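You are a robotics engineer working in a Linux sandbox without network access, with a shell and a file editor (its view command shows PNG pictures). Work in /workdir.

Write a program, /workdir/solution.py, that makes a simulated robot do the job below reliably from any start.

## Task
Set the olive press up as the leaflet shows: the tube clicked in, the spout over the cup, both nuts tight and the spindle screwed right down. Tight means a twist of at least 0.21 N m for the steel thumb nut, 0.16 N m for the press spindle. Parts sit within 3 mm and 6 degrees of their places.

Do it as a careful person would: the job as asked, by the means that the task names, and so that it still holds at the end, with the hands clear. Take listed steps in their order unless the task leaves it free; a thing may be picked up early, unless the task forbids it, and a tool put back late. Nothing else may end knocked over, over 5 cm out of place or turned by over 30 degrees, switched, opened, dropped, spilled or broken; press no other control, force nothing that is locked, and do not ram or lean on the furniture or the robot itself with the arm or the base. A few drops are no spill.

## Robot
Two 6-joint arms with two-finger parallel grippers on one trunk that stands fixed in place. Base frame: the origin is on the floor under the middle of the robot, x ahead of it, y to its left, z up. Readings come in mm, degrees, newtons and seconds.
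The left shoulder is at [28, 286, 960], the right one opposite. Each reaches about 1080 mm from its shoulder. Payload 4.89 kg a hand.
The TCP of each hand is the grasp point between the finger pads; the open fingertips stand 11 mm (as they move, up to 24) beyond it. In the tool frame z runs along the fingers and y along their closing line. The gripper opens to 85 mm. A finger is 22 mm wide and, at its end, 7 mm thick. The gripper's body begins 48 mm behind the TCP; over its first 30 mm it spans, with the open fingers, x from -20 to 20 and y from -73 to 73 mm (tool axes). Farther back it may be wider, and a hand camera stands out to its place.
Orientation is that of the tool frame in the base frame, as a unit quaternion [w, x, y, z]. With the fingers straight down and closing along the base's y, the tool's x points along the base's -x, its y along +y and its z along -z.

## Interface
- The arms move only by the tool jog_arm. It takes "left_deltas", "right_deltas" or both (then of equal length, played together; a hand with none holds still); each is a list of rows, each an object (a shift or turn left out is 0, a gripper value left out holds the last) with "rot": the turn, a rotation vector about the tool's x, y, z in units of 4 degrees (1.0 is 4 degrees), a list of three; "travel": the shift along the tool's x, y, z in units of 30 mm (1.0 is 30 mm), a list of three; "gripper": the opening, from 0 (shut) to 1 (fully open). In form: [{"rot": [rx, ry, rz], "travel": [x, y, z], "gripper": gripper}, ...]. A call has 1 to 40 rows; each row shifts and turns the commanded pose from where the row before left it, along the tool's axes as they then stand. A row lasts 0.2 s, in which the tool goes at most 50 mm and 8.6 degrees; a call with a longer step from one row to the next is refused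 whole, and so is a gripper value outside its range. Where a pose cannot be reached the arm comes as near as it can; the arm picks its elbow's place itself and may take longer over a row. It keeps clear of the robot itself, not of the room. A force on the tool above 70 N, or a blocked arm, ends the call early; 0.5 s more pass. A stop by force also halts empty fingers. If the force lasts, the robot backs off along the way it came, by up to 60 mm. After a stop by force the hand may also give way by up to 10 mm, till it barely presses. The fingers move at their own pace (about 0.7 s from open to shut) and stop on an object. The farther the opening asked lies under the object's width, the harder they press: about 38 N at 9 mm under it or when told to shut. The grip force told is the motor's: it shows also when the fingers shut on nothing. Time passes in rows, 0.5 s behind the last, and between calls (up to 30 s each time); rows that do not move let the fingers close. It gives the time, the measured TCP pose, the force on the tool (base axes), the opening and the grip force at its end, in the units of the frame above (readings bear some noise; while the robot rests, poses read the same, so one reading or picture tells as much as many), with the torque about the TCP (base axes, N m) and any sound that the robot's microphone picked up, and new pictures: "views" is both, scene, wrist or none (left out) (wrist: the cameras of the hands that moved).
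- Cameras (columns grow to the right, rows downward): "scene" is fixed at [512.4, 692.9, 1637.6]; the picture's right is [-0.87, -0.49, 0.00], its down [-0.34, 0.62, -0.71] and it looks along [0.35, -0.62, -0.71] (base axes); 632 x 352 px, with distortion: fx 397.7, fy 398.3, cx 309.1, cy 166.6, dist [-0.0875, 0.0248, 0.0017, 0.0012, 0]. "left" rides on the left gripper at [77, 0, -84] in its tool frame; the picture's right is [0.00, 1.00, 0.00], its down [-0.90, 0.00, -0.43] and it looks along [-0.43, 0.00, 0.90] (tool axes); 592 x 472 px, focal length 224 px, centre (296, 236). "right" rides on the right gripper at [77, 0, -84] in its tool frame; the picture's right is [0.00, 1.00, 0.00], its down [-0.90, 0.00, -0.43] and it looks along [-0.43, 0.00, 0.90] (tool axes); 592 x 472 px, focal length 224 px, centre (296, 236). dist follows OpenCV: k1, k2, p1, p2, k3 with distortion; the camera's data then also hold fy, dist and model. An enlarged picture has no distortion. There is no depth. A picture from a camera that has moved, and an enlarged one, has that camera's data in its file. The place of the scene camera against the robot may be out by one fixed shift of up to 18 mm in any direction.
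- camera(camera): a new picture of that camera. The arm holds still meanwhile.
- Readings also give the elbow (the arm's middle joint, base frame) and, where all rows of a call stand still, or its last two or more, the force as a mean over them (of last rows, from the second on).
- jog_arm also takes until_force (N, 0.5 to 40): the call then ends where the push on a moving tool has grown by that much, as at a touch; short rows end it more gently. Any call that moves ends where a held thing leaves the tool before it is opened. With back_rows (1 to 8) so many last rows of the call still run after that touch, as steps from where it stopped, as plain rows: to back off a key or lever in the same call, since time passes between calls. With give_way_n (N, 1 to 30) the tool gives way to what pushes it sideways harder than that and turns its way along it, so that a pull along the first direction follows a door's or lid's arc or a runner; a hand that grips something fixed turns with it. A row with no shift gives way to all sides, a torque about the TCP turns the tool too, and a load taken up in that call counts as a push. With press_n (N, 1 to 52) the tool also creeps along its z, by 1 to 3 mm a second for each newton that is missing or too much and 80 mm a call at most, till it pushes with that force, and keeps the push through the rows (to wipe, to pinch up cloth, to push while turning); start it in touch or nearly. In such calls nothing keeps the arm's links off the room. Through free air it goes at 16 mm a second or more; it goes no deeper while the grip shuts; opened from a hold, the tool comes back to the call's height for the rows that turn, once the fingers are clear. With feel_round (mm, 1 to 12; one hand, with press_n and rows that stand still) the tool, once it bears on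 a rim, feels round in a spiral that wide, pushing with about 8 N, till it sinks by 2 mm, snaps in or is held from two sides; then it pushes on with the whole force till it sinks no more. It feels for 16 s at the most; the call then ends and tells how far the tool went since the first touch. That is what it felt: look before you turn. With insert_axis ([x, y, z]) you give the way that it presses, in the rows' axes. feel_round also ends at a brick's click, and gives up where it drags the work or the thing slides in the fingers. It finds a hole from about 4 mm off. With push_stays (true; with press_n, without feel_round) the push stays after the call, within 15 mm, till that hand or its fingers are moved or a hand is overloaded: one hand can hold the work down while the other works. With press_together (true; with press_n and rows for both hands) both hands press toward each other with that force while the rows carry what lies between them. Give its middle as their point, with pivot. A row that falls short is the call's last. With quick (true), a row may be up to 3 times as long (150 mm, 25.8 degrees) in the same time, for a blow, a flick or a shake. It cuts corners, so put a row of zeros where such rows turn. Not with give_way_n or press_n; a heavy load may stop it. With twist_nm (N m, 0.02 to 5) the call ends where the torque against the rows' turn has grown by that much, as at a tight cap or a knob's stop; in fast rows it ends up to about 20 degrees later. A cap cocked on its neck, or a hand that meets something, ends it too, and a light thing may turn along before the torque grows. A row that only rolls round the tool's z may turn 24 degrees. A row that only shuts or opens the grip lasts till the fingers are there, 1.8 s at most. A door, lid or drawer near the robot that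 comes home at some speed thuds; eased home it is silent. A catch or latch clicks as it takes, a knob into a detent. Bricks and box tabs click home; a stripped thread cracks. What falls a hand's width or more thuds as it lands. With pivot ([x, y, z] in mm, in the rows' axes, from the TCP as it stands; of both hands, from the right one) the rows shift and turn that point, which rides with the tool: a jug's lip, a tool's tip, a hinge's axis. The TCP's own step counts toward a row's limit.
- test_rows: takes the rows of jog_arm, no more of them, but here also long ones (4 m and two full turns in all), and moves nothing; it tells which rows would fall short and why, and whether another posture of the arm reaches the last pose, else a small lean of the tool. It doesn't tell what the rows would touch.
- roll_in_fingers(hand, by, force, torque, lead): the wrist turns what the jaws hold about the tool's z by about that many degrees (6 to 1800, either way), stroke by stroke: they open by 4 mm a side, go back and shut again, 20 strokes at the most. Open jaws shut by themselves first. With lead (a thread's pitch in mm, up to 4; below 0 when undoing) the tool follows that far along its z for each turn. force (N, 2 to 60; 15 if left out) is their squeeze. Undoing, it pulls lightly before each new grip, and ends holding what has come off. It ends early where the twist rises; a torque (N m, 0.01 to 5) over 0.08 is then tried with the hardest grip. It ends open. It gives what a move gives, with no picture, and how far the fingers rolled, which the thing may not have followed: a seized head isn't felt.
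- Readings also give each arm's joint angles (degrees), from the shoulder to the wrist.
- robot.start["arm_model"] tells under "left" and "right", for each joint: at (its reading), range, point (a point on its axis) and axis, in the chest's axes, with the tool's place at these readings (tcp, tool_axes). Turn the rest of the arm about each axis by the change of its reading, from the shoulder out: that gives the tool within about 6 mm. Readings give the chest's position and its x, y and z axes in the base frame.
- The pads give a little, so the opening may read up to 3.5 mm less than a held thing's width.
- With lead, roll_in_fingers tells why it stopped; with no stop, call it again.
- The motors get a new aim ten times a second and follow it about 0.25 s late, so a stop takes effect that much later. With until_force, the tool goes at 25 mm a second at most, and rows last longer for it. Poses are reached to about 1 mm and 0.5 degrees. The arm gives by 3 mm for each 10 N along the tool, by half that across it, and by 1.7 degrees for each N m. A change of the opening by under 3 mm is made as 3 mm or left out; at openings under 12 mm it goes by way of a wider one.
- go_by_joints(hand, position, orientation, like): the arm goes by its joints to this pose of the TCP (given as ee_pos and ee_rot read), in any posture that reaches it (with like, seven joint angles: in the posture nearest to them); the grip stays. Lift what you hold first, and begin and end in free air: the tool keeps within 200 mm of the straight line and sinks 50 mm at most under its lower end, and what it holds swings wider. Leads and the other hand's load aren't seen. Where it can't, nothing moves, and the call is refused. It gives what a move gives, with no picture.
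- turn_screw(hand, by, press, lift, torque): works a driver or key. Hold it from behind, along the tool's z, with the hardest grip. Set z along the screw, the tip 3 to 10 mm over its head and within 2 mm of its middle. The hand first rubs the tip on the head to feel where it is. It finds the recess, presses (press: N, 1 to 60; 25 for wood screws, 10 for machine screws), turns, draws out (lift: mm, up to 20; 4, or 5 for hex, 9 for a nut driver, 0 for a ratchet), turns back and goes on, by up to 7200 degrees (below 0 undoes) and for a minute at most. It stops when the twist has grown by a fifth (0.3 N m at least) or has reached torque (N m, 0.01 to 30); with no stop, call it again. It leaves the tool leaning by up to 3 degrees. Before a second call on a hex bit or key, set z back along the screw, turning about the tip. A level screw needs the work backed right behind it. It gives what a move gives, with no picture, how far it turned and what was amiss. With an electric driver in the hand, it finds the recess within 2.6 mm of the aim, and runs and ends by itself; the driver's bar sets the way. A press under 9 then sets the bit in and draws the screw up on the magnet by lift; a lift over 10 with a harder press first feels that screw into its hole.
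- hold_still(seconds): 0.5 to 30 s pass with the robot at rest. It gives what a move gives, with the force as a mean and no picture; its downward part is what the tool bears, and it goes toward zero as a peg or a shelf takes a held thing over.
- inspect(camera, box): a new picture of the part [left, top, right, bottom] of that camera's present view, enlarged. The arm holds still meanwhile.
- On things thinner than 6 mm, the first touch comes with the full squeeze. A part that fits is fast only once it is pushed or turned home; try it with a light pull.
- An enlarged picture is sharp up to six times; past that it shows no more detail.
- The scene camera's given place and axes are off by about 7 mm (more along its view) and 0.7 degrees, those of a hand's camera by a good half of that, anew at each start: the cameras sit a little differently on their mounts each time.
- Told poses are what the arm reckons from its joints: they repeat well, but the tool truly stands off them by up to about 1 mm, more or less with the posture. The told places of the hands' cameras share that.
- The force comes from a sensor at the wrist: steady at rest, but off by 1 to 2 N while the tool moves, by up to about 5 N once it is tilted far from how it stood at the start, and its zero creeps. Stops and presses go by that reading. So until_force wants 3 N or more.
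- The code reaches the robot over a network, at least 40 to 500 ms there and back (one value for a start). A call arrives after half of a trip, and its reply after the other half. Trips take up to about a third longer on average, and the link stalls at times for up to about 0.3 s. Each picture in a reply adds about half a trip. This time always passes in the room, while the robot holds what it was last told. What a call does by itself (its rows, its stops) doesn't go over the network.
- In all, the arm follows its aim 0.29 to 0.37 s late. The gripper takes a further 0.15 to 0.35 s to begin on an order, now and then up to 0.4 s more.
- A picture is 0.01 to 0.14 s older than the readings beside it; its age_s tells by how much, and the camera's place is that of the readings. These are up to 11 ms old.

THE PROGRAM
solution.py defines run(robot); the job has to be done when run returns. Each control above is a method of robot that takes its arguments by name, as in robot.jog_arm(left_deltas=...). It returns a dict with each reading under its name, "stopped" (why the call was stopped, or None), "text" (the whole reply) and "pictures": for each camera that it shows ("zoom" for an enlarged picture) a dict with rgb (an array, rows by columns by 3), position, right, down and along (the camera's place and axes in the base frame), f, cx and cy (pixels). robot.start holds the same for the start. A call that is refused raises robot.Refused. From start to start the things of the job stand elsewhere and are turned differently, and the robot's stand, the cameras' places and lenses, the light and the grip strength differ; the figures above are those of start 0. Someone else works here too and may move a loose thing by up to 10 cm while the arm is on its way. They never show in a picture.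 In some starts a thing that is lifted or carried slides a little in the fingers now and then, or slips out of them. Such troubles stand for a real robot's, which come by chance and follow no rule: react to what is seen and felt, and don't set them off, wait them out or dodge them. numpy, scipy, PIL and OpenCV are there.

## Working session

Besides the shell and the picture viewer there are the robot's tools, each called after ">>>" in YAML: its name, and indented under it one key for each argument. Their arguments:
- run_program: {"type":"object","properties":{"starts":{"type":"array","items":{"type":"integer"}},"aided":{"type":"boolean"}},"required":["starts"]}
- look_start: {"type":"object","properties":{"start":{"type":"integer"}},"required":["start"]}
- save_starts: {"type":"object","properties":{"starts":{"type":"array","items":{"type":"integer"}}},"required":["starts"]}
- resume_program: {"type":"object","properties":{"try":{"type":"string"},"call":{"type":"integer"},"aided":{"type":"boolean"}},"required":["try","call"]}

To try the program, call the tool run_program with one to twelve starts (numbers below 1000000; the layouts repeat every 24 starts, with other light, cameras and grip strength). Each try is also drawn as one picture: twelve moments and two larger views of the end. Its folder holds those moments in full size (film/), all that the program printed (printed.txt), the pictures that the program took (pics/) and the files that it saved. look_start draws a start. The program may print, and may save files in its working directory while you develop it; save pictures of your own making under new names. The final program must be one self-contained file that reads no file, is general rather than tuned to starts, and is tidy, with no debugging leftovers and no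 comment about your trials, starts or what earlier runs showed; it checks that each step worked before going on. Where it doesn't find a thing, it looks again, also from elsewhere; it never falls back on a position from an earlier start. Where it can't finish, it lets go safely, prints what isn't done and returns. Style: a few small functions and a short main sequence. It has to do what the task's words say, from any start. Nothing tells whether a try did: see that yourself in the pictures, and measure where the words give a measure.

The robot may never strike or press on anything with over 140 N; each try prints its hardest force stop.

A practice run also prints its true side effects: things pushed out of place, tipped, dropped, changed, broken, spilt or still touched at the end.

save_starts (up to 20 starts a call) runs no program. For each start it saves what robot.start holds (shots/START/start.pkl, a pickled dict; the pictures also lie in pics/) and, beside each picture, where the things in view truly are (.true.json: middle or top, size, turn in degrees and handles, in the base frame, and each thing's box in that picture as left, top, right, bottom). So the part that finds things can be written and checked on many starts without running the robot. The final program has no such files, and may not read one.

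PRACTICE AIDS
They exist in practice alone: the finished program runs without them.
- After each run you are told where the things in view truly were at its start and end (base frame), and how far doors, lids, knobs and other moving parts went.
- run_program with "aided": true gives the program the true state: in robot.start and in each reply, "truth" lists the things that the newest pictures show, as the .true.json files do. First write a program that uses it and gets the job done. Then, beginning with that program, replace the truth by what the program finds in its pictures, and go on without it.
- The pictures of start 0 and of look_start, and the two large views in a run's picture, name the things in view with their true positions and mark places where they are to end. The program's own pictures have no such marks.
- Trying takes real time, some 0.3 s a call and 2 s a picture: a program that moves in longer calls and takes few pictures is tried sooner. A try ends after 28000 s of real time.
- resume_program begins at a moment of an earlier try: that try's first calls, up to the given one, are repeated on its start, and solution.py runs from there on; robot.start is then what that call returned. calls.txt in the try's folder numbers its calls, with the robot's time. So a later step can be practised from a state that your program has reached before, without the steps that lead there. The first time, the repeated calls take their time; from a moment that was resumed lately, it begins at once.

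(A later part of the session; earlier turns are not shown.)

```bash
cd /workdir && cat src/32_fit.py src/34_shapes.py src/36_find.py
```

```text
# ---------------------------------------------------------------- fitting outlines to pictures
# An outline is an array of rows (point, tangent, tint). The tint is how the colour on the left of
# the edge differs from that on its right, as the camera sees it; with ANY, every contrast counts.

ANY, LIGHT, DARK, STEEL = (0, 0, 0), (0.3, 0.5, 0.8), (-0.58, -0.58, -0.58), (-0.3, 0.1, 0.95)
BLUE, BLACK, BROWN = (-0.75, -0.6, -0.2), (-0.85, -0.5, -0.1), (-0.7, -0.65, -0.3)
RED, OLIVE = (0.1, -0.95, -0.2), (-1.0, 1.7, -0.9)


def ring(radius, z=0, count=48):
    angles = np.arange(count) * 2 * np.pi / count
    return np.c_[radius * np.cos(angles), radius * np.sin(angles), np.full(count, z)]


def rectangle(x, y, z=0):
    corners = np.array([(x, -y, z), (x, y, z), (-x, y, z), (-x, -y, z)])
    return np.vstack([segment(a, b, count=int(norm(b - a) / 5))[:, :3] for a, b in zip(corners, np.roll(corners, -1, 0))])


def segment(start, end, tint=ANY, count=12):
    points = np.linspace(start, end, 2 * count + 1)[1::2]
    return np.c_[points, np.tile([*unit(np.subtract(end, start)), *tint], (count, 1))]


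def loop(points, tint=ANY):
    return np.c_[points, unit(np.roll(points, -1, 0) - np.roll(points, 1, 0)), np.tile(tint, (len(points), 1))]


def circle(radius, z, tint=ANY, x=0, y=0, count=48):
    return loop(ring(radius, z, count) + (x, y, 0), tint)


def backwards(edges):
    return edges * (1, 1, 1, -1, -1, -1, 1, 1, 1)


def near_side(edges, eye):
    """Which edges of an anticlockwise loop about the z axis lie on the side that faces the eye."""
    return np.cross(eye - edges[:, :3], edges[:, 3:6])[:, 2] > 0


def flanks(eye, base, low, high, tint, taper=1, spacing=3):
    """The two lines at which the side of an upright prism or cone turns out of sight."""
    angles = np.cross(-eye * (1, 1, 0), unit((base - eye) * (1, 1, 0)))[:, 2]
    (right, left), count = base[[angles.argmin(), angles.argmax()], :2], math.ceil((high - low) / spacing)
    return np.vstack([segment((*right, low), (*taper * right, high), tint, count),
                      segment((*taper * left, high), (*left, low), tint, count)])


def prism(eye, base, low, high, tint):
    """The silhouette of an upright prism."""
    bottom, top = loop(base + (0, 0, low), tint), loop(base + (0, 0, high), tint)
    near = near_side(top, eye)
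    return np.vstack([top[~near] if eye[2] > high else backwards(top[near]),
                      bottom[near] if eye[2] > low else backwards(bottom[~near]),
                      flanks(eye, base, low, high, tint)[:None if near.any() else 0]])


def find_edges(picture, outline, pose, reach):
    """For each point of an outline in view: the point, the edge found near it, its normal and its contrast."""
    edges = outline(carry(inverse(pose), picture.camera[:3, 3]))
    edges = edges[picture.shows(carry(pose, edges[:, :3]))]
    if not len(edges):
        return np.empty((0, 3)), np.empty((0, 2)), np.empty((0, 2)), np.empty(0)
    points = carry(pose, edges[:, :3])
    pixels, size = picture.project(points), picture.pixel_size(points)
    along = unit(picture.project(carry(pose, edges[:, :3] + 0.1 * edges[:, 3:6])) - pixels)
    inward = along[:, ::-1] * (1, -1)
    width = np.maximum(reach / size, 1.5)[:, None]
    offsets = np.arange(-math.ceil(1.5 * width.max()) - 3, math.ceil(1.5 * width.max()) + 3.1, 0.5)
    lines = pixels[:, None] + offsets[:, None] * inward[:, None]
    colours = sum(picture.sample(lines + step * along[:, None]) for step in (-1.5, 0, 1.5)) / 3
    slope = gaussian_filter1d(colours, 2, axis=1, order=1) / np.sqrt(colours.mean(axis=(1, 2), keepdims=True) + 20)
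    tints = edges[:, None, 6:]
    response = np.where(norm(tints) > 0, np.maximum(np.sum(slope * tints, axis=2), 0), 0.7 * norm(slope))
    peaks = (response >= np.roll(response, 1, axis=1)) & (response > np.roll(response, -1, axis=1))
    scores = (response * peaks * np.exp(-(offsets / width) ** 2))[:, 1:-1]
    best, row = scores.argmax(axis=1) + 1, np.arange(len(edges))
    before, top, after = (response[row, best + i] for i in (-1, 0, 1))
    found = offsets[best] + 0.25 * (after - before) / np.maximum(2 * top - before - after, 1e-6)
    return edges[:, :3], pixels + found[:, None] * inward, inward * size[:, None], top * (scores.max(axis=1) > 0)


def fit(outline, pictures, place, stiffness, reaches):
    """Finds the parameters for which an outline, at place(parameters, picture), lies on the pictures' edges.

    Each parameter is drawn towards zero with its stiffness. Also gives the share of points that match.
    """
    def misses(parameters):
        return np.concatenate([
            np.sum((picture.project(carry(place(parameters, picture), points)) - found) * normals, axis=1)
            for picture, (points, found, normals, _) in zip(pictures, matches)])

    def cost(parameters):
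        miss = misses(parameters)
        return np.r_[weights * miss / (1 + (3 * miss / reach) ** 2) ** 0.45, stiffness * parameters]

    parameters, stiffness = np.zeros(len(stiffness)), np.array(stiffness)
    for reach in reaches:
        matches = [find_edges(picture, outline, place(parameters, picture), reach) for picture in pictures]
        contrast = np.concatenate([match[3] for match in matches])
        if len(contrast) < 12:
            return parameters, 0.0
        weights = np.minimum(contrast / 0.3, 1)
        parameters = least_squares(cost, parameters, max_nfev=15).x
    tolerance = np.maximum(0.8, np.concatenate([norm(match[2]) for match in matches]))
    return parameters, float(np.mean((abs(misses(parameters)) < tolerance) & (contrast > 0.08)))


# ---------------------------------------------------------------- the press and its parts
# The press's frame lies on the floor under its middle, with the cup's ring towards -x. A part's frame
# lies in the middle of its underside as it is to be fitted, with z up; the pan's spout is towards -x.
# Mats and disc go either way up, so theirs lies in their very middle.

TABLE, BOARD, BED, SHOULDERS, STUD_TOPS = 740.0, 754.0, 810.0, 904.0, 940.0
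POSTS, RING_X = (-105.0, 105.0), -117.0
RACK_TOP, SLOT_PITCH = 784.0, 52.0
TABLE_BLOCK = (950, 0, 0, 400, 900, 0, TABLE)


def press_outline(eye):
    return np.vstack([circle(80, BED, (0.7, 0, 0.7), count=96),
                      circle(28.3, BOARD + 4, LIGHT, RING_X), circle(24.3, BOARD + 4, DARK, RING_X),
                      *(circle(5, BOARD + 1, LIGHT, -145, y, 16) for y in (-120, 120)),
                      *(circle(9, SHOULDERS, LIGHT, 0, y, 16) for y in POSTS)])


def bed_outline(eye):
    return np.vstack([prism(eye, ring(80), BED - 10, BED, RED), circle(28.3, BOARD + 4, STEEL, RING_X)])


def cup_outline(eye):
    return np.vstack([circle(27, 46), circle(24, 46, BLUE)])


def pan_outline(eye):
    rim = np.vstack([circle(75, 24, STEEL, count=90), circle(72, 24, count=90)])
    spout = [segment((-104, -10.5, 16), (-78, -10.5, 16), STEEL), segment((-78, 10.5, 16), (-104, 10.5, 16), STEEL),
             *(segment((-104, y, 16), (-78, y, 16)) for y in (-7.5, 7.5))]
    return np.vstack([rim[(rim[:, 0] > 0) | (abs(rim[:, 1]) > 12)], *spout, circle(4, 19, count=12)])


def tube_outline(eye):
    base = ring(10.3, count=32)
    body, tip = prism(eye, base, 0, 53.5, STEEL), prism(eye, 0.5 * base, 61, 62, STEEL)
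    return np.vstack([body[body[:, 2] < 53.5], flanks(eye, base, 0, 7, STEEL, 1, 0.8), flanks(eye, base, 53.5, 62, STEEL, 0.5, 0.8),
                      tip[tip[:, 2] == 62]])


def mat_outline(eye):
    return prism(eye, ring(59, count=90), -4.5, 4.5, OLIVE)


def disc_outline(eye):
    bottom, top = circle(60, -2, STEEL, count=120), backwards(circle(60, 2, STEEL, count=120))
    near = near_side(bottom, eye)
    return np.vstack([bottom[near], top[near], circle(60, math.copysign(2, eye[2]), count=120)[~near]])


def block_outline(eye):
    return np.vstack([prism(eye, ring(58.7, count=72), 0, 12, BROWN), circle(22, 36, count=32)])


def beam_outline(eye):
    top = loop(rectangle(20, 125, 24))
    return np.vstack([prism(eye, rectangle(20, 125), 0, 24, RED), top[near_side(top, eye)],
                      circle(8.3, 24, DARK, count=20), *(circle(4.5, 24, DARK, 0, y, 16) for y in POSTS)])


def nut_outline(eye):
    return np.vstack([circle(14, 17, STEEL), circle(4.1, 17, DARK, count=24)])


def spindle_outline(eye):
    knob = ring(25 + 2.5 * np.cos(np.arange(72) * np.pi / 6), count=72)
    shaft = prism(eye, ring(7.3, count=24), 2, 48, STEEL)
    towards = eye - shaft[:, :3]
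    clear = (eye[2] < 56) | (norm((shaft[:, :3] + towards * (56 - shaft[:, 2:3]) / towards[:, 2:])[:, :2]) > 28)
    return np.vstack([prism(eye, knob, 55.5, 72, BLACK), shaft[clear & (shaft[:, 2] < 48)]])


def stand_outline(eye):
    return np.vstack([circle(8.5, 30, DARK), loop(rectangle(28, 28, 30))])


# ---------------------------------------------------------------- finding things by their colours
# For each tint, the range of its (brightness, greyness, rosiness), all measured against the table's wood.

COLOURS = {
    STEEL: ((0.1, 0.16, -0.2), (9, 0.9, 0.15)),
    BLUE: ((-9, 1.25, -9), (0, 9, 9)),
    BLACK: ((-1.4, 0.5, -0.2), (0.1, 1.45, 0.2)),
    RED: ((-9, -9, 0.15), (9, 0.9, 9)),
    BROWN: ((-1.1, 0.14, 0.02), (-0.05, 0.6, 0.25)),
    OLIVE: ((-9, -9, -9), (9, 0.35, -0.075)),
    DARK: ((-9, -9, -9), (-0.7, 9, 9)),
}
SOFTNESS = (0.2, 0.1, 0.05)
TABLE_TOP = np.array([(x, y, TABLE) for x in range(580, 1100, 3) for y in range(-690, 690, 3)])


def wood_colour(picture):
    points = TABLE_TOP[::67]
    points = points[picture.shows(points) & (abs(points[:, 0] - 830) < 200) & (abs(abs(points[:, 1]) - 400) < 200)]
    return np.median(picture.sample(picture.project(points)[None])[0], axis=0)


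def likeness(picture, tint):
    """How well each pixel has the colour of this tint, from 0 to 1."""
    red, green, blue = np.moveaxis(np.log((cv2.GaussianBlur(picture.rgb, (0, 0), 0.8) + 10) / (picture.wood + 10)), -1, 0)
    bright, cool = (red + green + blue) / 3, blue - red
    features = np.dstack([bright, cool - 0.45 * bright, red - green + 0.45 * cool])
    low, high = COLOURS[tint]
    inside = np.minimum(features - low, high - features) / SOFTNESS
    return np.clip(inside.min(axis=2) + 0.5, 0, 1).astype(np.float32)


def colour_match(picture, outline, pose, shifts=np.zeros((1, 3)), stride=1):
    """For each shift of the pose: how far the outline has its own colours inside it and others outside."""
    eye = picture.camera[:3, 3]
    edges = outline(carry(inverse(pose), eye))[::stride]
    marks = []
    for tint in COLOURS:
        own = edges[np.all(edges[:, 6:] == tint, axis=1)]
        if len(own):
            points = carry(pose, own[:, :3])
            inward = unit(np.cross(eye - points, own[:, 3:6] @ pose[:3, :3].T))
            outside, *inside = (picture.sample(picture.project(shifts[:, None] + points + depth * inward), likeness(picture, tint))
                                for depth in (-3.5, 1.5, 4, 7))
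            marks.append(np.max(inside, axis=0) - outside)
    return np.hstack(marks).mean(axis=1)


def search(picture, part, area):
    """The poses in which a part may be resting in an area of the table, the likeliest first."""
    image = likeness(picture, part.tint)
    size = int(4 * part.bounds(np.eye(4))[1] / picture.pixel_size(area.mean(axis=0)))
    patches = cv2.dilate(image, np.ones((11, 11))) - cv2.blur(image, (size, size))
    found = []
    for rest, yaws in part.rests:
        tops = area + (0, 0, np.max(carry(rest, part.balls[:, :3])[:, 2] + part.balls[:, 3]))
        strength = [picture.sample(piece[None], patches)[0] for piece in np.array_split(picture.project(tops), 8)]
        strong = np.concatenate(strength) > 0.45
        spots = area[strong][picture.shows(tops[strong])]
        cells = np.unique(spots // 60, axis=0, return_inverse=True)[1].ravel()
        for cell in set(cells):
            group = spots[cells == cell]
            middle = group.mean(axis=0)
            marks = np.array([colour_match(picture, part.outline, shift(*middle) @ spin('z', yaw) @ rest, group - middle, 3)
                              for yaw in yaws])
            i, j = np.unravel_index(marks.argmax(), marks.shape)
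            found.append((marks[i, j], group[j], shift(*group[j]) @ spin('z', yaws[i]) @ rest))
    found.sort(key=lambda entry: -entry[0])
    return [pose for n, (mark, spot, pose) in enumerate(found)
            if mark > 0.25 and all(norm(spot - better[1]) > 20 for better in found[:n])]
```

```bash
cd /workdir && cat src/40_arm.py src/50_parts.py
```

```text
# ---------------------------------------------------------------- moving an arm

ROW_TRAVEL, ROW_TURN = 30.0, 4.0                # the units of a row
REST = np.array([-12.0, -8, 98, 100, 90, 0])
FLIP_POSTURES = {False: np.array([-11.0, -11, 130, 179, 81, -5]), True: np.array([-10.0, 3, 91, -26, -81, -5])}


class Arm:
    """One arm with its gripper and camera; blocks maps names to the things that it must not hit."""

    def __init__(self, robot, side, blocks):
        self.robot, self.side, self.blocks = robot, side, blocks
        self.outwards = 1 if side == 'left' else -1
        self.other = self.press = self.wood = self.held = None
        self.load, self.things, self.correction, self.rest = [], [], np.eye(4), REST
        self.read(robot.start)
        self.aim = self.pose
        self.full_view = Picture(robot.start['pictures'][side], self.correction, [])
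        self.mount = inverse(self.pose) @ self.full_view.told

    def read(self, reply):
        value = lambda name: np.array(reply[f'{self.side}_{name}'], float)
        self.pose = shift(*value('ee_pos'))
        self.pose[:3, :3] = Rotation.from_quat(np.roll(value('ee_rot'), -1)).as_matrix()
        self.joints = np.delete(value('joint angles'), 2)
        self.force, self.moment, self.opening = value('force'), value('moment'), float(value('opening'))
        self.reply = reply

    def balls(self, joints=None, loaded=True):
        return arm_balls(self.side, self.joints if joints is None else joints, self.opening, self.load if loaded else [])

    def obstacles(self, *ignored):
        return np.array([block for name, group in self.blocks.items() if name not in ignored for block in group], float)

    def rows(self, poses, step, turn):
        """Rows that lead the commanded pose through the poses."""
        rows = []
        for goal in poses:
            whole = between(self.aim, goal)
            count = max(1, math.ceil(max(norm(whole[:3]) / step, norm(whole[3:]) / turn)))
            stations = [self.aim @ nudge(whole * i / count) for i in range(count + 1)]
            for six in map(between, stations, stations[1:]):
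                rows.append({'travel': list(six[:3] / ROW_TRAVEL), 'rot': list(six[3:] / ROW_TURN)})
            self.aim = goal
        return rows

    def jog(self, rows, **options):
        """Plays rows; returns why they were stopped, or None."""
        for first in range(0, len(rows), 40):
            self.read(self.robot.jog_arm(**{self.side + '_deltas': rows[first:first + 40]}, **options))
            if self.reply['stopped'] or 'press_n' in options:
                self.aim = self.pose
            if self.reply['stopped']:
                break
        return self.reply['stopped']

    def follow(self, *poses, step=30, turn=7, **options):
        return self.jog(self.rows(poses, step, turn), **options)

    def move(self, *poses, step=30):
        stopped = self.follow(*poses, step=step)
        if stopped or norm(between(self.pose, poses[-1])[:3]) > 15:
            self.aim = self.pose
            raise Trouble(f'the {self.side} arm did not get through ({stopped})')

    def settle(self, goal, within=0.45):
        """Moves to a pose and takes up what the arm's dead band leaves."""
        self.move(goal)
        for _ in range(4):
            miss = between(self.pose, goal)
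            if norm(miss[:3]) < within and norm(miss[3:]) < within:
                break
            self.aim = self.aim @ nudge(-0.7 * miss)
            self.move(shift(z=2.5) @ goal, shift(z=2.5) @ goal, goal, goal)

    def grip(self, opening):
        self.jog([{'gripper': float(np.clip(opening / 85, 0, 1))}])

    def feel(self):
        """The force on the tool at rest."""
        self.jog([{}] * 3)
        return self.force

    def route(self, goal):
        """Joint angles along a free way to the goal, raised at its ends as far as needed."""
        blocks, other = self.obstacles(), self.other.balls()

        def gap(joints):
            balls = self.balls(joints)
            apart = norm(balls[:, None, :3] - other[:, :3]) - balls[:, 3:] - other[:, 3]
            return min(clearance(balls, blocks), apart.min())

        margin = min(20, gap(self.joints) - 2, gap(goal) - 2)
        up = np.array([0, -1, 0, -1, 0, 0])
        for first, last in sorted(itertools.product((0, 7, 15, 25, 40), repeat=2), key=sum):
            corners = [self.joints, self.joints + first * up, goal + last * up, goal]
            way = [joints for a, b in zip(corners, corners[1:]) for joints in self.leg(a, b)]
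            if all(gap(joints) > margin for joints in way):
                return way
        raise Trouble(f'no free way for the {self.side} arm')

    def leg(self, start, end):
        """Joint angles from start to end, at most a row apart."""
        poses = [forward(self.side, joints)[0] for joints in np.linspace(start, end, 9)]
        steps = np.array(list(map(between, poses, poses[1:])))
        count = 8 * max(norm(steps[:, :3]).max() / 38, norm(steps[:, 3:]).max() / 7.5)
        return np.linspace(start, end, math.ceil(count) + 1)[1:]

    def travel(self, goal):
        """Goes to these joint angles through free air, turning the wrist over if need be."""
        flipped = bool(goal[4] < 0)
        if flipped != (self.joints[4] < 0):
            self.travel(FLIP_POSTURES[not flipped])
            pose = forward(self.side, FLIP_POSTURES[flipped])[0]
            self.read(self.robot.go_by_joints(
                hand=self.side, position=list(pose[:3, 3]), like=list(np.insert(FLIP_POSTURES[flipped], 2, 0)),
                orientation=list(np.roll(Rotation.from_matrix(pose[:3, :3]).as_quat(), 1))))
        if norm(between(self.aim, self.pose)[:3]) > 1.2 or norm(between(self.aim, self.pose)[3:]) > 0.7:
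            self.aim = self.pose
        way = [forward(self.side, joints)[0] for joints in self.route(goal)]
        if abs(goal - self.joints).max() > 0.5:
            self.move(*way, step=45)

    def stand_by(self):
        self.travel(self.rest)

    def go(self, pose, flipped=False):
        goal = backward(self.side, pose, flipped)
        if goal is None:
            raise Trouble(f'out of reach of the {self.side} arm')
        self.travel(goal)

    def ease(self, poses, flipped, opening, blocks):
        """How well the arm can take all these poses: more with room about it and away from its limits."""
        postures = [backward(self.side, pose, flipped) for pose in poses]
        if any(joints is None for joints in postures):
            return -math.inf
        marks = []
        for joints in postures:
            balls = arm_balls(self.side, joints, opening)
            gap = clearance(balls, blocks)
            if min(gap, np.min(balls[:, 2] - balls[:, 3]) - TABLE) < 0:
                return -math.inf
            marks.append(12 * math.log(min(gap, 30) + 1) + min(joints[2], 45) / 3
                         - abs(joints[5]) / 25 - (abs(abs(joints[4]) - 90) / 25) ** 2)
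        return min(marks)

    def viewpoint(self, target, distance, attitude):
        """The tool's pose from which its camera sees a target clear of the fingers."""
        sight = self.mount[:3, 3] + distance * unit(np.array([-0.17, 0, 1]))
        return shift(*target) @ attitude @ shift(*-sight)

    def snap(self, target, radius):
        """An enlarged picture of the ball about a target."""
        view = self.full_view
        view.camera = self.pose @ self.mount @ self.correction
        corners = view.project(target + radius * np.vstack([np.eye(3), -np.eye(3)]) @ view.camera[:3, :3].T)
        size = np.array(view.rgb.shape[1::-1])
        low = np.clip(corners[[0, 1, 3, 4]].min(axis=0), 0, size - 30)
        high = np.clip(corners[[0, 1, 3, 4]].max(axis=0), low + 30, size)
        reply = self.robot.inspect(camera=self.side, box=[int(v) for v in (*low, *high)])
        hiders = np.vstack([carry_balls(self.pose, hand_balls(self.opening)[:-5]), self.other.balls(loaded=False)])
        return Picture(reply['pictures']['zoom'], self.correction, hiders, self.wood)


# ---------------------------------------------------------------- the parts

def balls_at(points, radius):
    return np.c_[points, np.full(len(points), radius)]


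def grasp(fingertips, width, azimuth=0, tilt=0, roll=0):
    """The tool's pose in a part's frame, with the shut fingers ending at the given point."""
    return shift(*fingertips) @ pointing(azimuth, tilt, roll) @ shift(z=-tip_length(width))


def spins(step, flips=(0,)):
    return [spin('z', angle) @ spin('x', flip) for angle in range(0, 360, step) for flip in flips]


@dataclasses.dataclass(eq=False)
class Part:
    name: str
    outline: object
    tint: tuple             # of its top
    balls: np.ndarray       # cover it
    rests: list             # (pose on the table with its top over the origin, yaws to try)
    turns: list = ()        # that leave it as it was
    width: float = 0        # between the fingers
    opening: float = 0      # of the fingers on their way to it
    grasps: list = ()       # (cost, pose of the tool in the part's frame)
    drop: float = 35        # how far it goes straight down into its place
    lookalikes: list = ()   # poses in its own frame that it is easily mistaken for

    def blocks(self, pose):
        return [(x, y, 0, 0, 0, r, z + r) for x, y, z, r in carry_balls(pose, self.balls)]

    def bounds(self, pose):
        """The middle and the radius of a ball about it."""
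        middle = (self.balls[:, :3].min(axis=0) + self.balls[:, :3].max(axis=0)) / 2
        return carry(pose, middle), np.max(norm(self.balls[:, :3] - middle) + self.balls[:, 3])


PRESS_BALLS = np.vstack([balls_at([(0, y, z) for y in POSTS for z in range(810, 950, 15)], 14), (0, 0, 790, 90)])
UPRIGHT = [(np.eye(4), [0])]
IN_THE_RACK = [(shift(z=66) @ spin('y', -90), range(0, 180, 5))]
BY_THE_RIM = [(0, grasp((-35, 0, 0), 10, 0, 90, roll)) for roll in (90, -90)]

BED_PLATE = Part('press', bed_outline, RED, np.array([(0, 0, BED - 80, 80)]), [(shift(z=-TABLE), range(-20, 21, 4))])
STAND = Part('stand', stand_outline, DARK, balls_at([(x, y, 15) for x in (-16, 16) for y in (-16, 16)], 15), UPRIGHT)
CUP = Part('cup', cup_outline, BLUE, np.array([(0, 0, 20, 28)]), UPRIGHT, spins(15), 54, 78,
           [(tilt / 5, grasp((0, 0, 26), 54, 0, tilt)) for tilt in (0, 12, 25)], 45)
PAN = Part('pan', pan_outline, STEEL, balls_at([*ring(64, 12, 16), (-92, 0, 10)], 13), [(np.eye(4), range(0, 360, 5))],
           spins(360), 3, 26,
           [(abs(tilt) / 4, spin('z', 180 - angle) @ grasp((73.5, 0, 7 + abs(tilt) / 6), 3, 90, tilt, roll))
            for angle in (40, 50, 60) for tilt in (0, -20, 20) for roll in (0, 180)],
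           lookalikes=[spin('z', angle) for angle in (-9, -4.5, 4.5, 9)])
TUBE = Part('tube', tube_outline, STEEL, balls_at([(0, 0, z) for z in (11, 31, 51)], 12),
            [(shift(-31, 0, 11) @ spin('y', 90), range(0, 360, 10))], spins(15), 22, 50,
            [(0, grasp((9 - 11 * math.cos(math.radians(tilt)), 0, 42), 22, 0, tilt, roll))
             for tilt, roll in ((45, 0), (55, 0), (62, 180), (70, 180))],
            lookalikes=[shift(z=62) @ spin('x', 180)])
MAT = Part('mat', mat_outline, OLIVE, balls_at([*ring(54, 0, 24), *ring(30, 0, 8)], 7), IN_THE_RACK, spins(10, (0, 180)),
           10, 34, BY_THE_RIM)
DISC = Part('disc', disc_outline, STEEL, balls_at([*ring(56, 0, 24), *ring(30, 0, 8)], 5), IN_THE_RACK, spins(10, (0, 180)),
            4, 30, BY_THE_RIM)
BLOCK = Part('block', block_outline, BROWN, np.vstack([balls_at(ring(50, 6, 20), 9), (0, 0, 15, 23)]), UPRIGHT, spins(15), 44, 70,
             [(tilt / 5, grasp((0, 0, 18 + tilt / 6), 44, 0, tilt)) for tilt in (0, 15, 30)])
BEAM = Part('beam', beam_outline, RED, balls_at([(x, y, 12) for x in (-9, 9) for y in range(-114, 115, 19)], 13),
            [(np.eye(4), range(0, 180, 3))], spins(180), 40, 66,
            [(tilt / 8, grasp((0, tilt / 6, 4 + tilt / 7), 40, 90, tilt, roll))
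             for tilt, roll in ((0, 0), (15, 0), (30, 0), (15, 180), (30, 180), (45, 180))], 45)
NUT = Part('nut', nut_outline, STEEL, balls_at(ring(7, 8, 6), 9), UPRIGHT, spins(15), 30, 52, [])
SPINDLE = Part('spindle', spindle_outline, BLACK, np.vstack([balls_at(ring(18, 64, 6), 10), balls_at([(0, 0, z) for z in (8, 24, 40)], 9)]),
               [(shift(z=3), range(0, 60, 10)), (shift(-55, 0, 8) @ spin('y', 74), range(0, 360, 8))],
               spins(60), 48, 76, [], lookalikes=[spin('z', angle) for angle in (20, 40)])
```

```bash
cd /workdir && cat src/60_look.py src/70_handle.py
```

```text
# ---------------------------------------------------------------- looking

# Stiffnesses of three shifts, three turns and the part's turn about its own axis.
ON_A_LEVEL = (0.01, 0.01, 20, 20, 20, 0.05, 0.05)   # a part that rests, in the base's axes
IN_THE_JAWS = (0.1, 0.6, 0.1, 1.5, 0.2, 1.5, 0.1)   # a part that is held, in the tool's axes
VIEWS = ((820, 340, 520, 0, 6), (850, 100, 500, 10, 12), (800, 420, 440, 35, 22))   # x, y, distance, azimuth, tilt


@dataclasses.dataclass(eq=False)
class Thing:
    """A part as seen somewhere, with a mark from 0 to 1 for how well it matched."""
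    part: Part
    pose: np.ndarray
    mark: float

    def covers(self, other):
        hull = cv2.convexHull(carry(self.pose, self.part.balls[:, :3])[:, :2].astype(np.float32))
        middle = other.part.bounds(other.pose)[0]
        return cv2.pointPolygonTest(hull, tuple(middle[:2]), True) > -10 - self.part.balls[:, 3].min()


def refine(outline, pictures, guess, axes, stiffness, reaches):
    """Moves a guessed pose, along and about the given axes, until the outline lies on the pictures' edges."""
    def place(values, _=None):
        return axes @ nudge(values[:6]) @ inverse(axes) @ guess @ spin('z', values[6])

    values, share = fit(outline, pictures, place, stiffness, reaches)
    return place(values), share


def identify(picture, part, guess, reaches=(6, 4, 2, 1, 1)):
    """The part as it rests near the guess."""
    def attempt(start):
        pose, share = refine(part.outline, [picture], start, shift(*part.bounds(guess)[0]), ON_A_LEVEL, reaches)
        return Thing(part, pose, share * max(0, colour_match(picture, part.outline, pose)[0]))

    return max((attempt(guess @ other) for other in (np.eye(4), *part.lookalikes)), key=lambda thing: thing.mark)


def look_at(arm, part, guess):
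    middle, radius = part.bounds(guess)
    return identify(arm.snap(middle, radius + 15), part, guess)


def overview(arm, view, middle_y=0):
    x, y, distance, azimuth, tilt = view
    target = np.array([x, middle_y + arm.outwards * y, TABLE])
    arm.other.stand_by()
    arm.go(arm.viewpoint(target, distance, pointing(-arm.outwards * azimuth, tilt)))
    if arm.opening < 80:
        arm.grip(85)
    arm.feel()
    picture = arm.snap(target, 340)
    if arm.wood is None:
        arm.wood = picture.wood = wood_colour(picture)
    return picture


def slots_beside(mats):
    """The places in the rack next to these mats and between them."""
    poses = [mat.pose @ shift(z=step * SLOT_PITCH) for mat in mats for step in (-1, 1, -2, 2)]
    return [pose for pose in poses if all(norm(pose[:3, 3] - mat.pose[:3, 3]) > 25 for mat in mats)]


def look_round(arm, view, parts):
    """Notes which of the parts stand on this arm's half of the table, and where."""
    picture = overview(arm, view, arm.press[1, 3])
    x, y, _ = carry(inverse(arm.press), TABLE_TOP).T
    beside_press = (x < -160) | (abs(y) > 135)
    in_reach = norm((TABLE_TOP - carry(MIRROR[arm.side], SHOULDER))[:, :2]) < 1040
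    area = TABLE_TOP[(abs(arm.outwards * y - 320) < 350) & beside_press & in_reach]
    picture.hiders = np.vstack([picture.hiders, carry_balls(arm.press, PRESS_BALLS)])
    things = []
    for group in (set(parts) - {DISC}, set(parts) & {DISC}, {STAND}):
        candidates = []
        for part in group:
            mats = [thing for thing in things if thing.part is MAT]
            guesses = slots_beside(mats) if part is DISC else search(picture, part, area)[:2 + 2 * parts.count(part)]
            candidates += [identify(picture, part, guess, (4, 2, 1.5)) for guess in guesses]
        for thing in sorted(candidates, key=lambda thing: -thing.mark):
            wanted = sum(other.part is thing.part for other in things) < max(1, parts.count(thing.part))
            if wanted and thing.mark > 0.15 and not any(other.covers(thing) or thing.covers(other) for other in things):
                things.append(thing)
    log('round', arm.side, *(f'{t.part.name} {t.part.bounds(t.pose)[0][:2].round()} {t.mark:.2f};' for t in things))
    for thing in arm.things:
        arm.blocks.pop(thing, None)
    arm.things = things
    arm.blocks.update({thing: thing.part.blocks(thing.pose) for thing in things})
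    arm.blocks['rack'] += [(*thing.pose[:2, 3], bearing(thing.pose[:, 2]), 26, 52, 0, RACK_TOP)
                           for thing in things if thing.part in (MAT, DISC)]


def find(arms, part, parts):
    """The arm that has the part before it, and the part as it sees it; parts are all that are still loose."""
    def marks(arm):
        return [thing.mark for thing in arm.things if thing.part is part] + [0]

    for view, arm in itertools.product(VIEWS, sorted(arms, key=lambda arm: -max(marks(arm)))):
        look_round(arm, view, parts)
        for thing in (thing for thing in arm.things if thing.part is part):
            closer = look_at(arm, part, thing.pose)
            log('closer', part.name, closer.pose[:3, 3], closer.mark)
            if closer.mark > 0.2:
                thing.pose = closer.pose
                return arm, thing
    raise Trouble(f'the {part.name} was not found')


def calibrate(arm, press):
    """Sees the press from several sides, which gives both its pose and how the camera sits on the hand."""
    target, pictures = carry(press, (-40, 0, 800)), []
    arm.other.stand_by()
    for distance, azimuth, tilt, roll in ((330, 20, 30, -85), (300, 20, 45, 0), (350, 15, 33, 130), (560, 60, 42, 0)):
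        arm.go(arm.viewpoint(target, distance, pointing(-arm.outwards * azimuth, tilt, -arm.outwards * roll)))
        arm.feel()
        pictures.append(arm.snap(target, 175))

    def place(values, picture):
        return picture.camera @ inverse(picture.told @ nudge(values[3:])) @ press @ shift(*values[:2]) @ spin('z', values[2])

    values, share = fit(press_outline, pictures, place, [0, 0, 0] + [0.02] * 6, (12, 8, 5, 3, 2, 1.5, 1, 1))
    log('calibrate', arm.side, values, share)
    if share < 0.55:
        raise Trouble('the press was not seen clearly')
    arm.correction, arm.press = nudge(values[3:]), press @ shift(*values[:2]) @ spin('z', values[2])
    arm.rest = arm.joints


def press_blocks(press):
    def block(x, y, *size):
        return (*carry(press, (x, y, 0))[:2], bearing(press[:, 0]), *size)

    return [block(-40, 0, 120, 135, 0, BOARD), block(0, 0, 20, 125, 0, 800), block(0, 0, 0, 0, 80, BED),
            *(block(0, y, 0, 0, 9, SHOULDERS) for y in POSTS), *(block(0, y, 0, 0, 4, STUD_TOPS) for y in POSTS),
            block(350, 0, 140, 350, 0, 1010)]


def survey(arms, parts):
    """Finds the press, calibrates both cameras on it and notes what stands about."""
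    for view, arm in itertools.product(VIEWS[1:] + VIEWS[:1], arms):
        guesses = search(overview(arm, view), BED_PLATE, TABLE_TOP)
        if guesses:
            log('press', guesses[0][:2, 3], bearing(guesses[0][:, 0]))
            arm.blocks['press'] = press_blocks(guesses[0])
            arm.blocks['unseen'] = [(*TABLE_BLOCK[:6], 870)]
            calibrate(arm, guesses[0])
            calibrate(arm.other, arm.press)
            arm.blocks['press'] = press_blocks(arm.press)
            for each in (arm, arm.other):
                look_round(each, VIEWS[0], parts)
            del arm.blocks['unseen']
            return
    raise Trouble('the press was not found')


# ---------------------------------------------------------------- taking and placing

BACK = shift(z=-70)                             # from a grasp to the pose before it


@dataclasses.dataclass
class Plan:
    ease: float
    hold: np.ndarray        # the tool's pose in the part's frame
    flipped: bool           # whether the wrist is turned over
    here: np.ndarray        # the part's pose when it is taken
    seat: np.ndarray        # and when it is let go


def plan_grasp(arm, thing, seats):
    """The best way to take a thing to one of the seats."""
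    part, blocks = thing.part, arm.obstacles(thing, 'table')

    def best(poses, opening, rise):
        tools = [pose @ hold for pose in poses]
        marks = [arm.ease((tool, tool @ BACK, shift(z=rise) @ tool), flipped, opening, blocks) for tool in tools]
        return max(marks), poses[np.argmax(marks)]

    plans = []
    for (cost, hold), flipped in itertools.product(part.grasps, (False, True)):
        taking, here = best([thing.pose @ turn for turn in part.turns], part.opening, 45)
        if taking > -math.inf:
            placing, seat = best(seats, part.width + 8, part.drop)
            plans.append(Plan(taking + placing - cost - 10 * flipped, hold, flipped, here, seat))
    return max((plan for plan in plans if plan.ease > -math.inf), key=lambda plan: plan.ease, default=None)


def take(arm, thing, plan):
    """Grips the thing and lifts it; the arm then knows it as its load."""
    part = thing.part
    arm.grip(part.opening)
    arm.go(plan.here @ plan.hold @ BACK, plan.flipped)
    arm.feel()
    seen = look_at(arm, part, plan.here)
    change = between(plan.here, seen.pose)
    log('seen', part.name, change, seen.mark)
    if seen.mark < 0.15 or norm(change[:3]) > 15:
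        raise Trouble(f'the {part.name} is no longer where it was')
    tool = seen.pose @ plan.hold
    arm.settle(tool @ BACK @ shift(z=15))
    if arm.follow(tool, step=5, until_force=6):
        arm.move(tool @ BACK)
        raise Trouble(f'the fingers met something over the {part.name}')
    arm.grip(part.width - 12)
    log('grip', part.name, arm.opening, arm.reply[arm.side + '_grasp_force'], arm.feel(), arm.moment)
    if not -5 < arm.opening - part.width < 8:
        arm.grip(part.opening)
        arm.move(tool @ BACK)
        raise Trouble(f'the fingers missed the {part.name}')
    arm.things.remove(thing)
    del arm.blocks[thing]
    carry_as(arm, part, seen.pose)
    arm.move(shift(z=45) @ tool, step=12)
    log('lifted', arm.opening, arm.feel(), arm.moment)


def carry_as(arm, part, pose):
    arm.held = inverse(arm.pose) @ pose
    arm.load = [carry_balls(arm.held, part.balls)]


def check_hold(arm, part, observer=None):
    """Measures how the part sits in the fingers, with the other hand's camera as well if it is given."""
    guess = arm.pose @ arm.held
    middle, radius = part.bounds(guess)
    pictures = [arm.snap(middle, radius + 10)]
    if observer:
        pictures.append(observer.snap(middle, radius + 10))
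        pictures[1].camera = arm.press @ inverse(observer.press) @ pictures[1].camera
    axes = arm.pose @ shift(z=15)
    found, share = max((refine(part.outline, pictures, guess @ other, axes, IN_THE_JAWS, (7, 4, 2, 1, 1))
                        for other in (np.eye(4), *part.lookalikes)), key=lambda result: result[1])
    log('hold', part.name, between(axes, found @ inverse(guess) @ axes), share)
    carry_as(arm, part, found)


def lower(arm, goal, start, force=4, beyond=4):
    """Goes straight down to a touch near the goal; returns how far above the goal that was."""
    arm.settle(shift(z=start) @ goal)
    arm.follow(shift(z=-beyond) @ goal, step=2, until_force=force)
    log('lower', arm.pose[:3, 3] - goal[:3, 3], arm.force, arm.moment, arm.reply['stopped'] is not None)
    return arm.pose[2, 3] - goal[2, 3]


def release(arm, part, by=14):
    arm.grip(part.width + by)
    arm.load, arm.held = [], None
    arm.move(arm.aim @ BACK, step=10)


def bring(arms, part, parts, seat, rise=0):
    """Fetches the part to just over its seat, given in the press's frame; returns the arm and the part's goal."""
    arm, thing = find(arms, part, parts)
    plan = plan_grasp(arm, thing, [shift(z=rise) @ arm.press @ seat @ turn for turn in part.turns])
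    if not plan:
        raise Trouble(f'no way to take the {part.name}')
    log('plan', part.name, plan.ease, *(backward(arm.side, T @ plan.hold, plan.flipped).round() for T in (plan.here, plan.seat)))
    take(arm, thing, plan)
    arm.go(shift(z=part.drop) @ plan.seat @ plan.hold, plan.flipped)
    arm.feel()
    return arm, plan.seat
```

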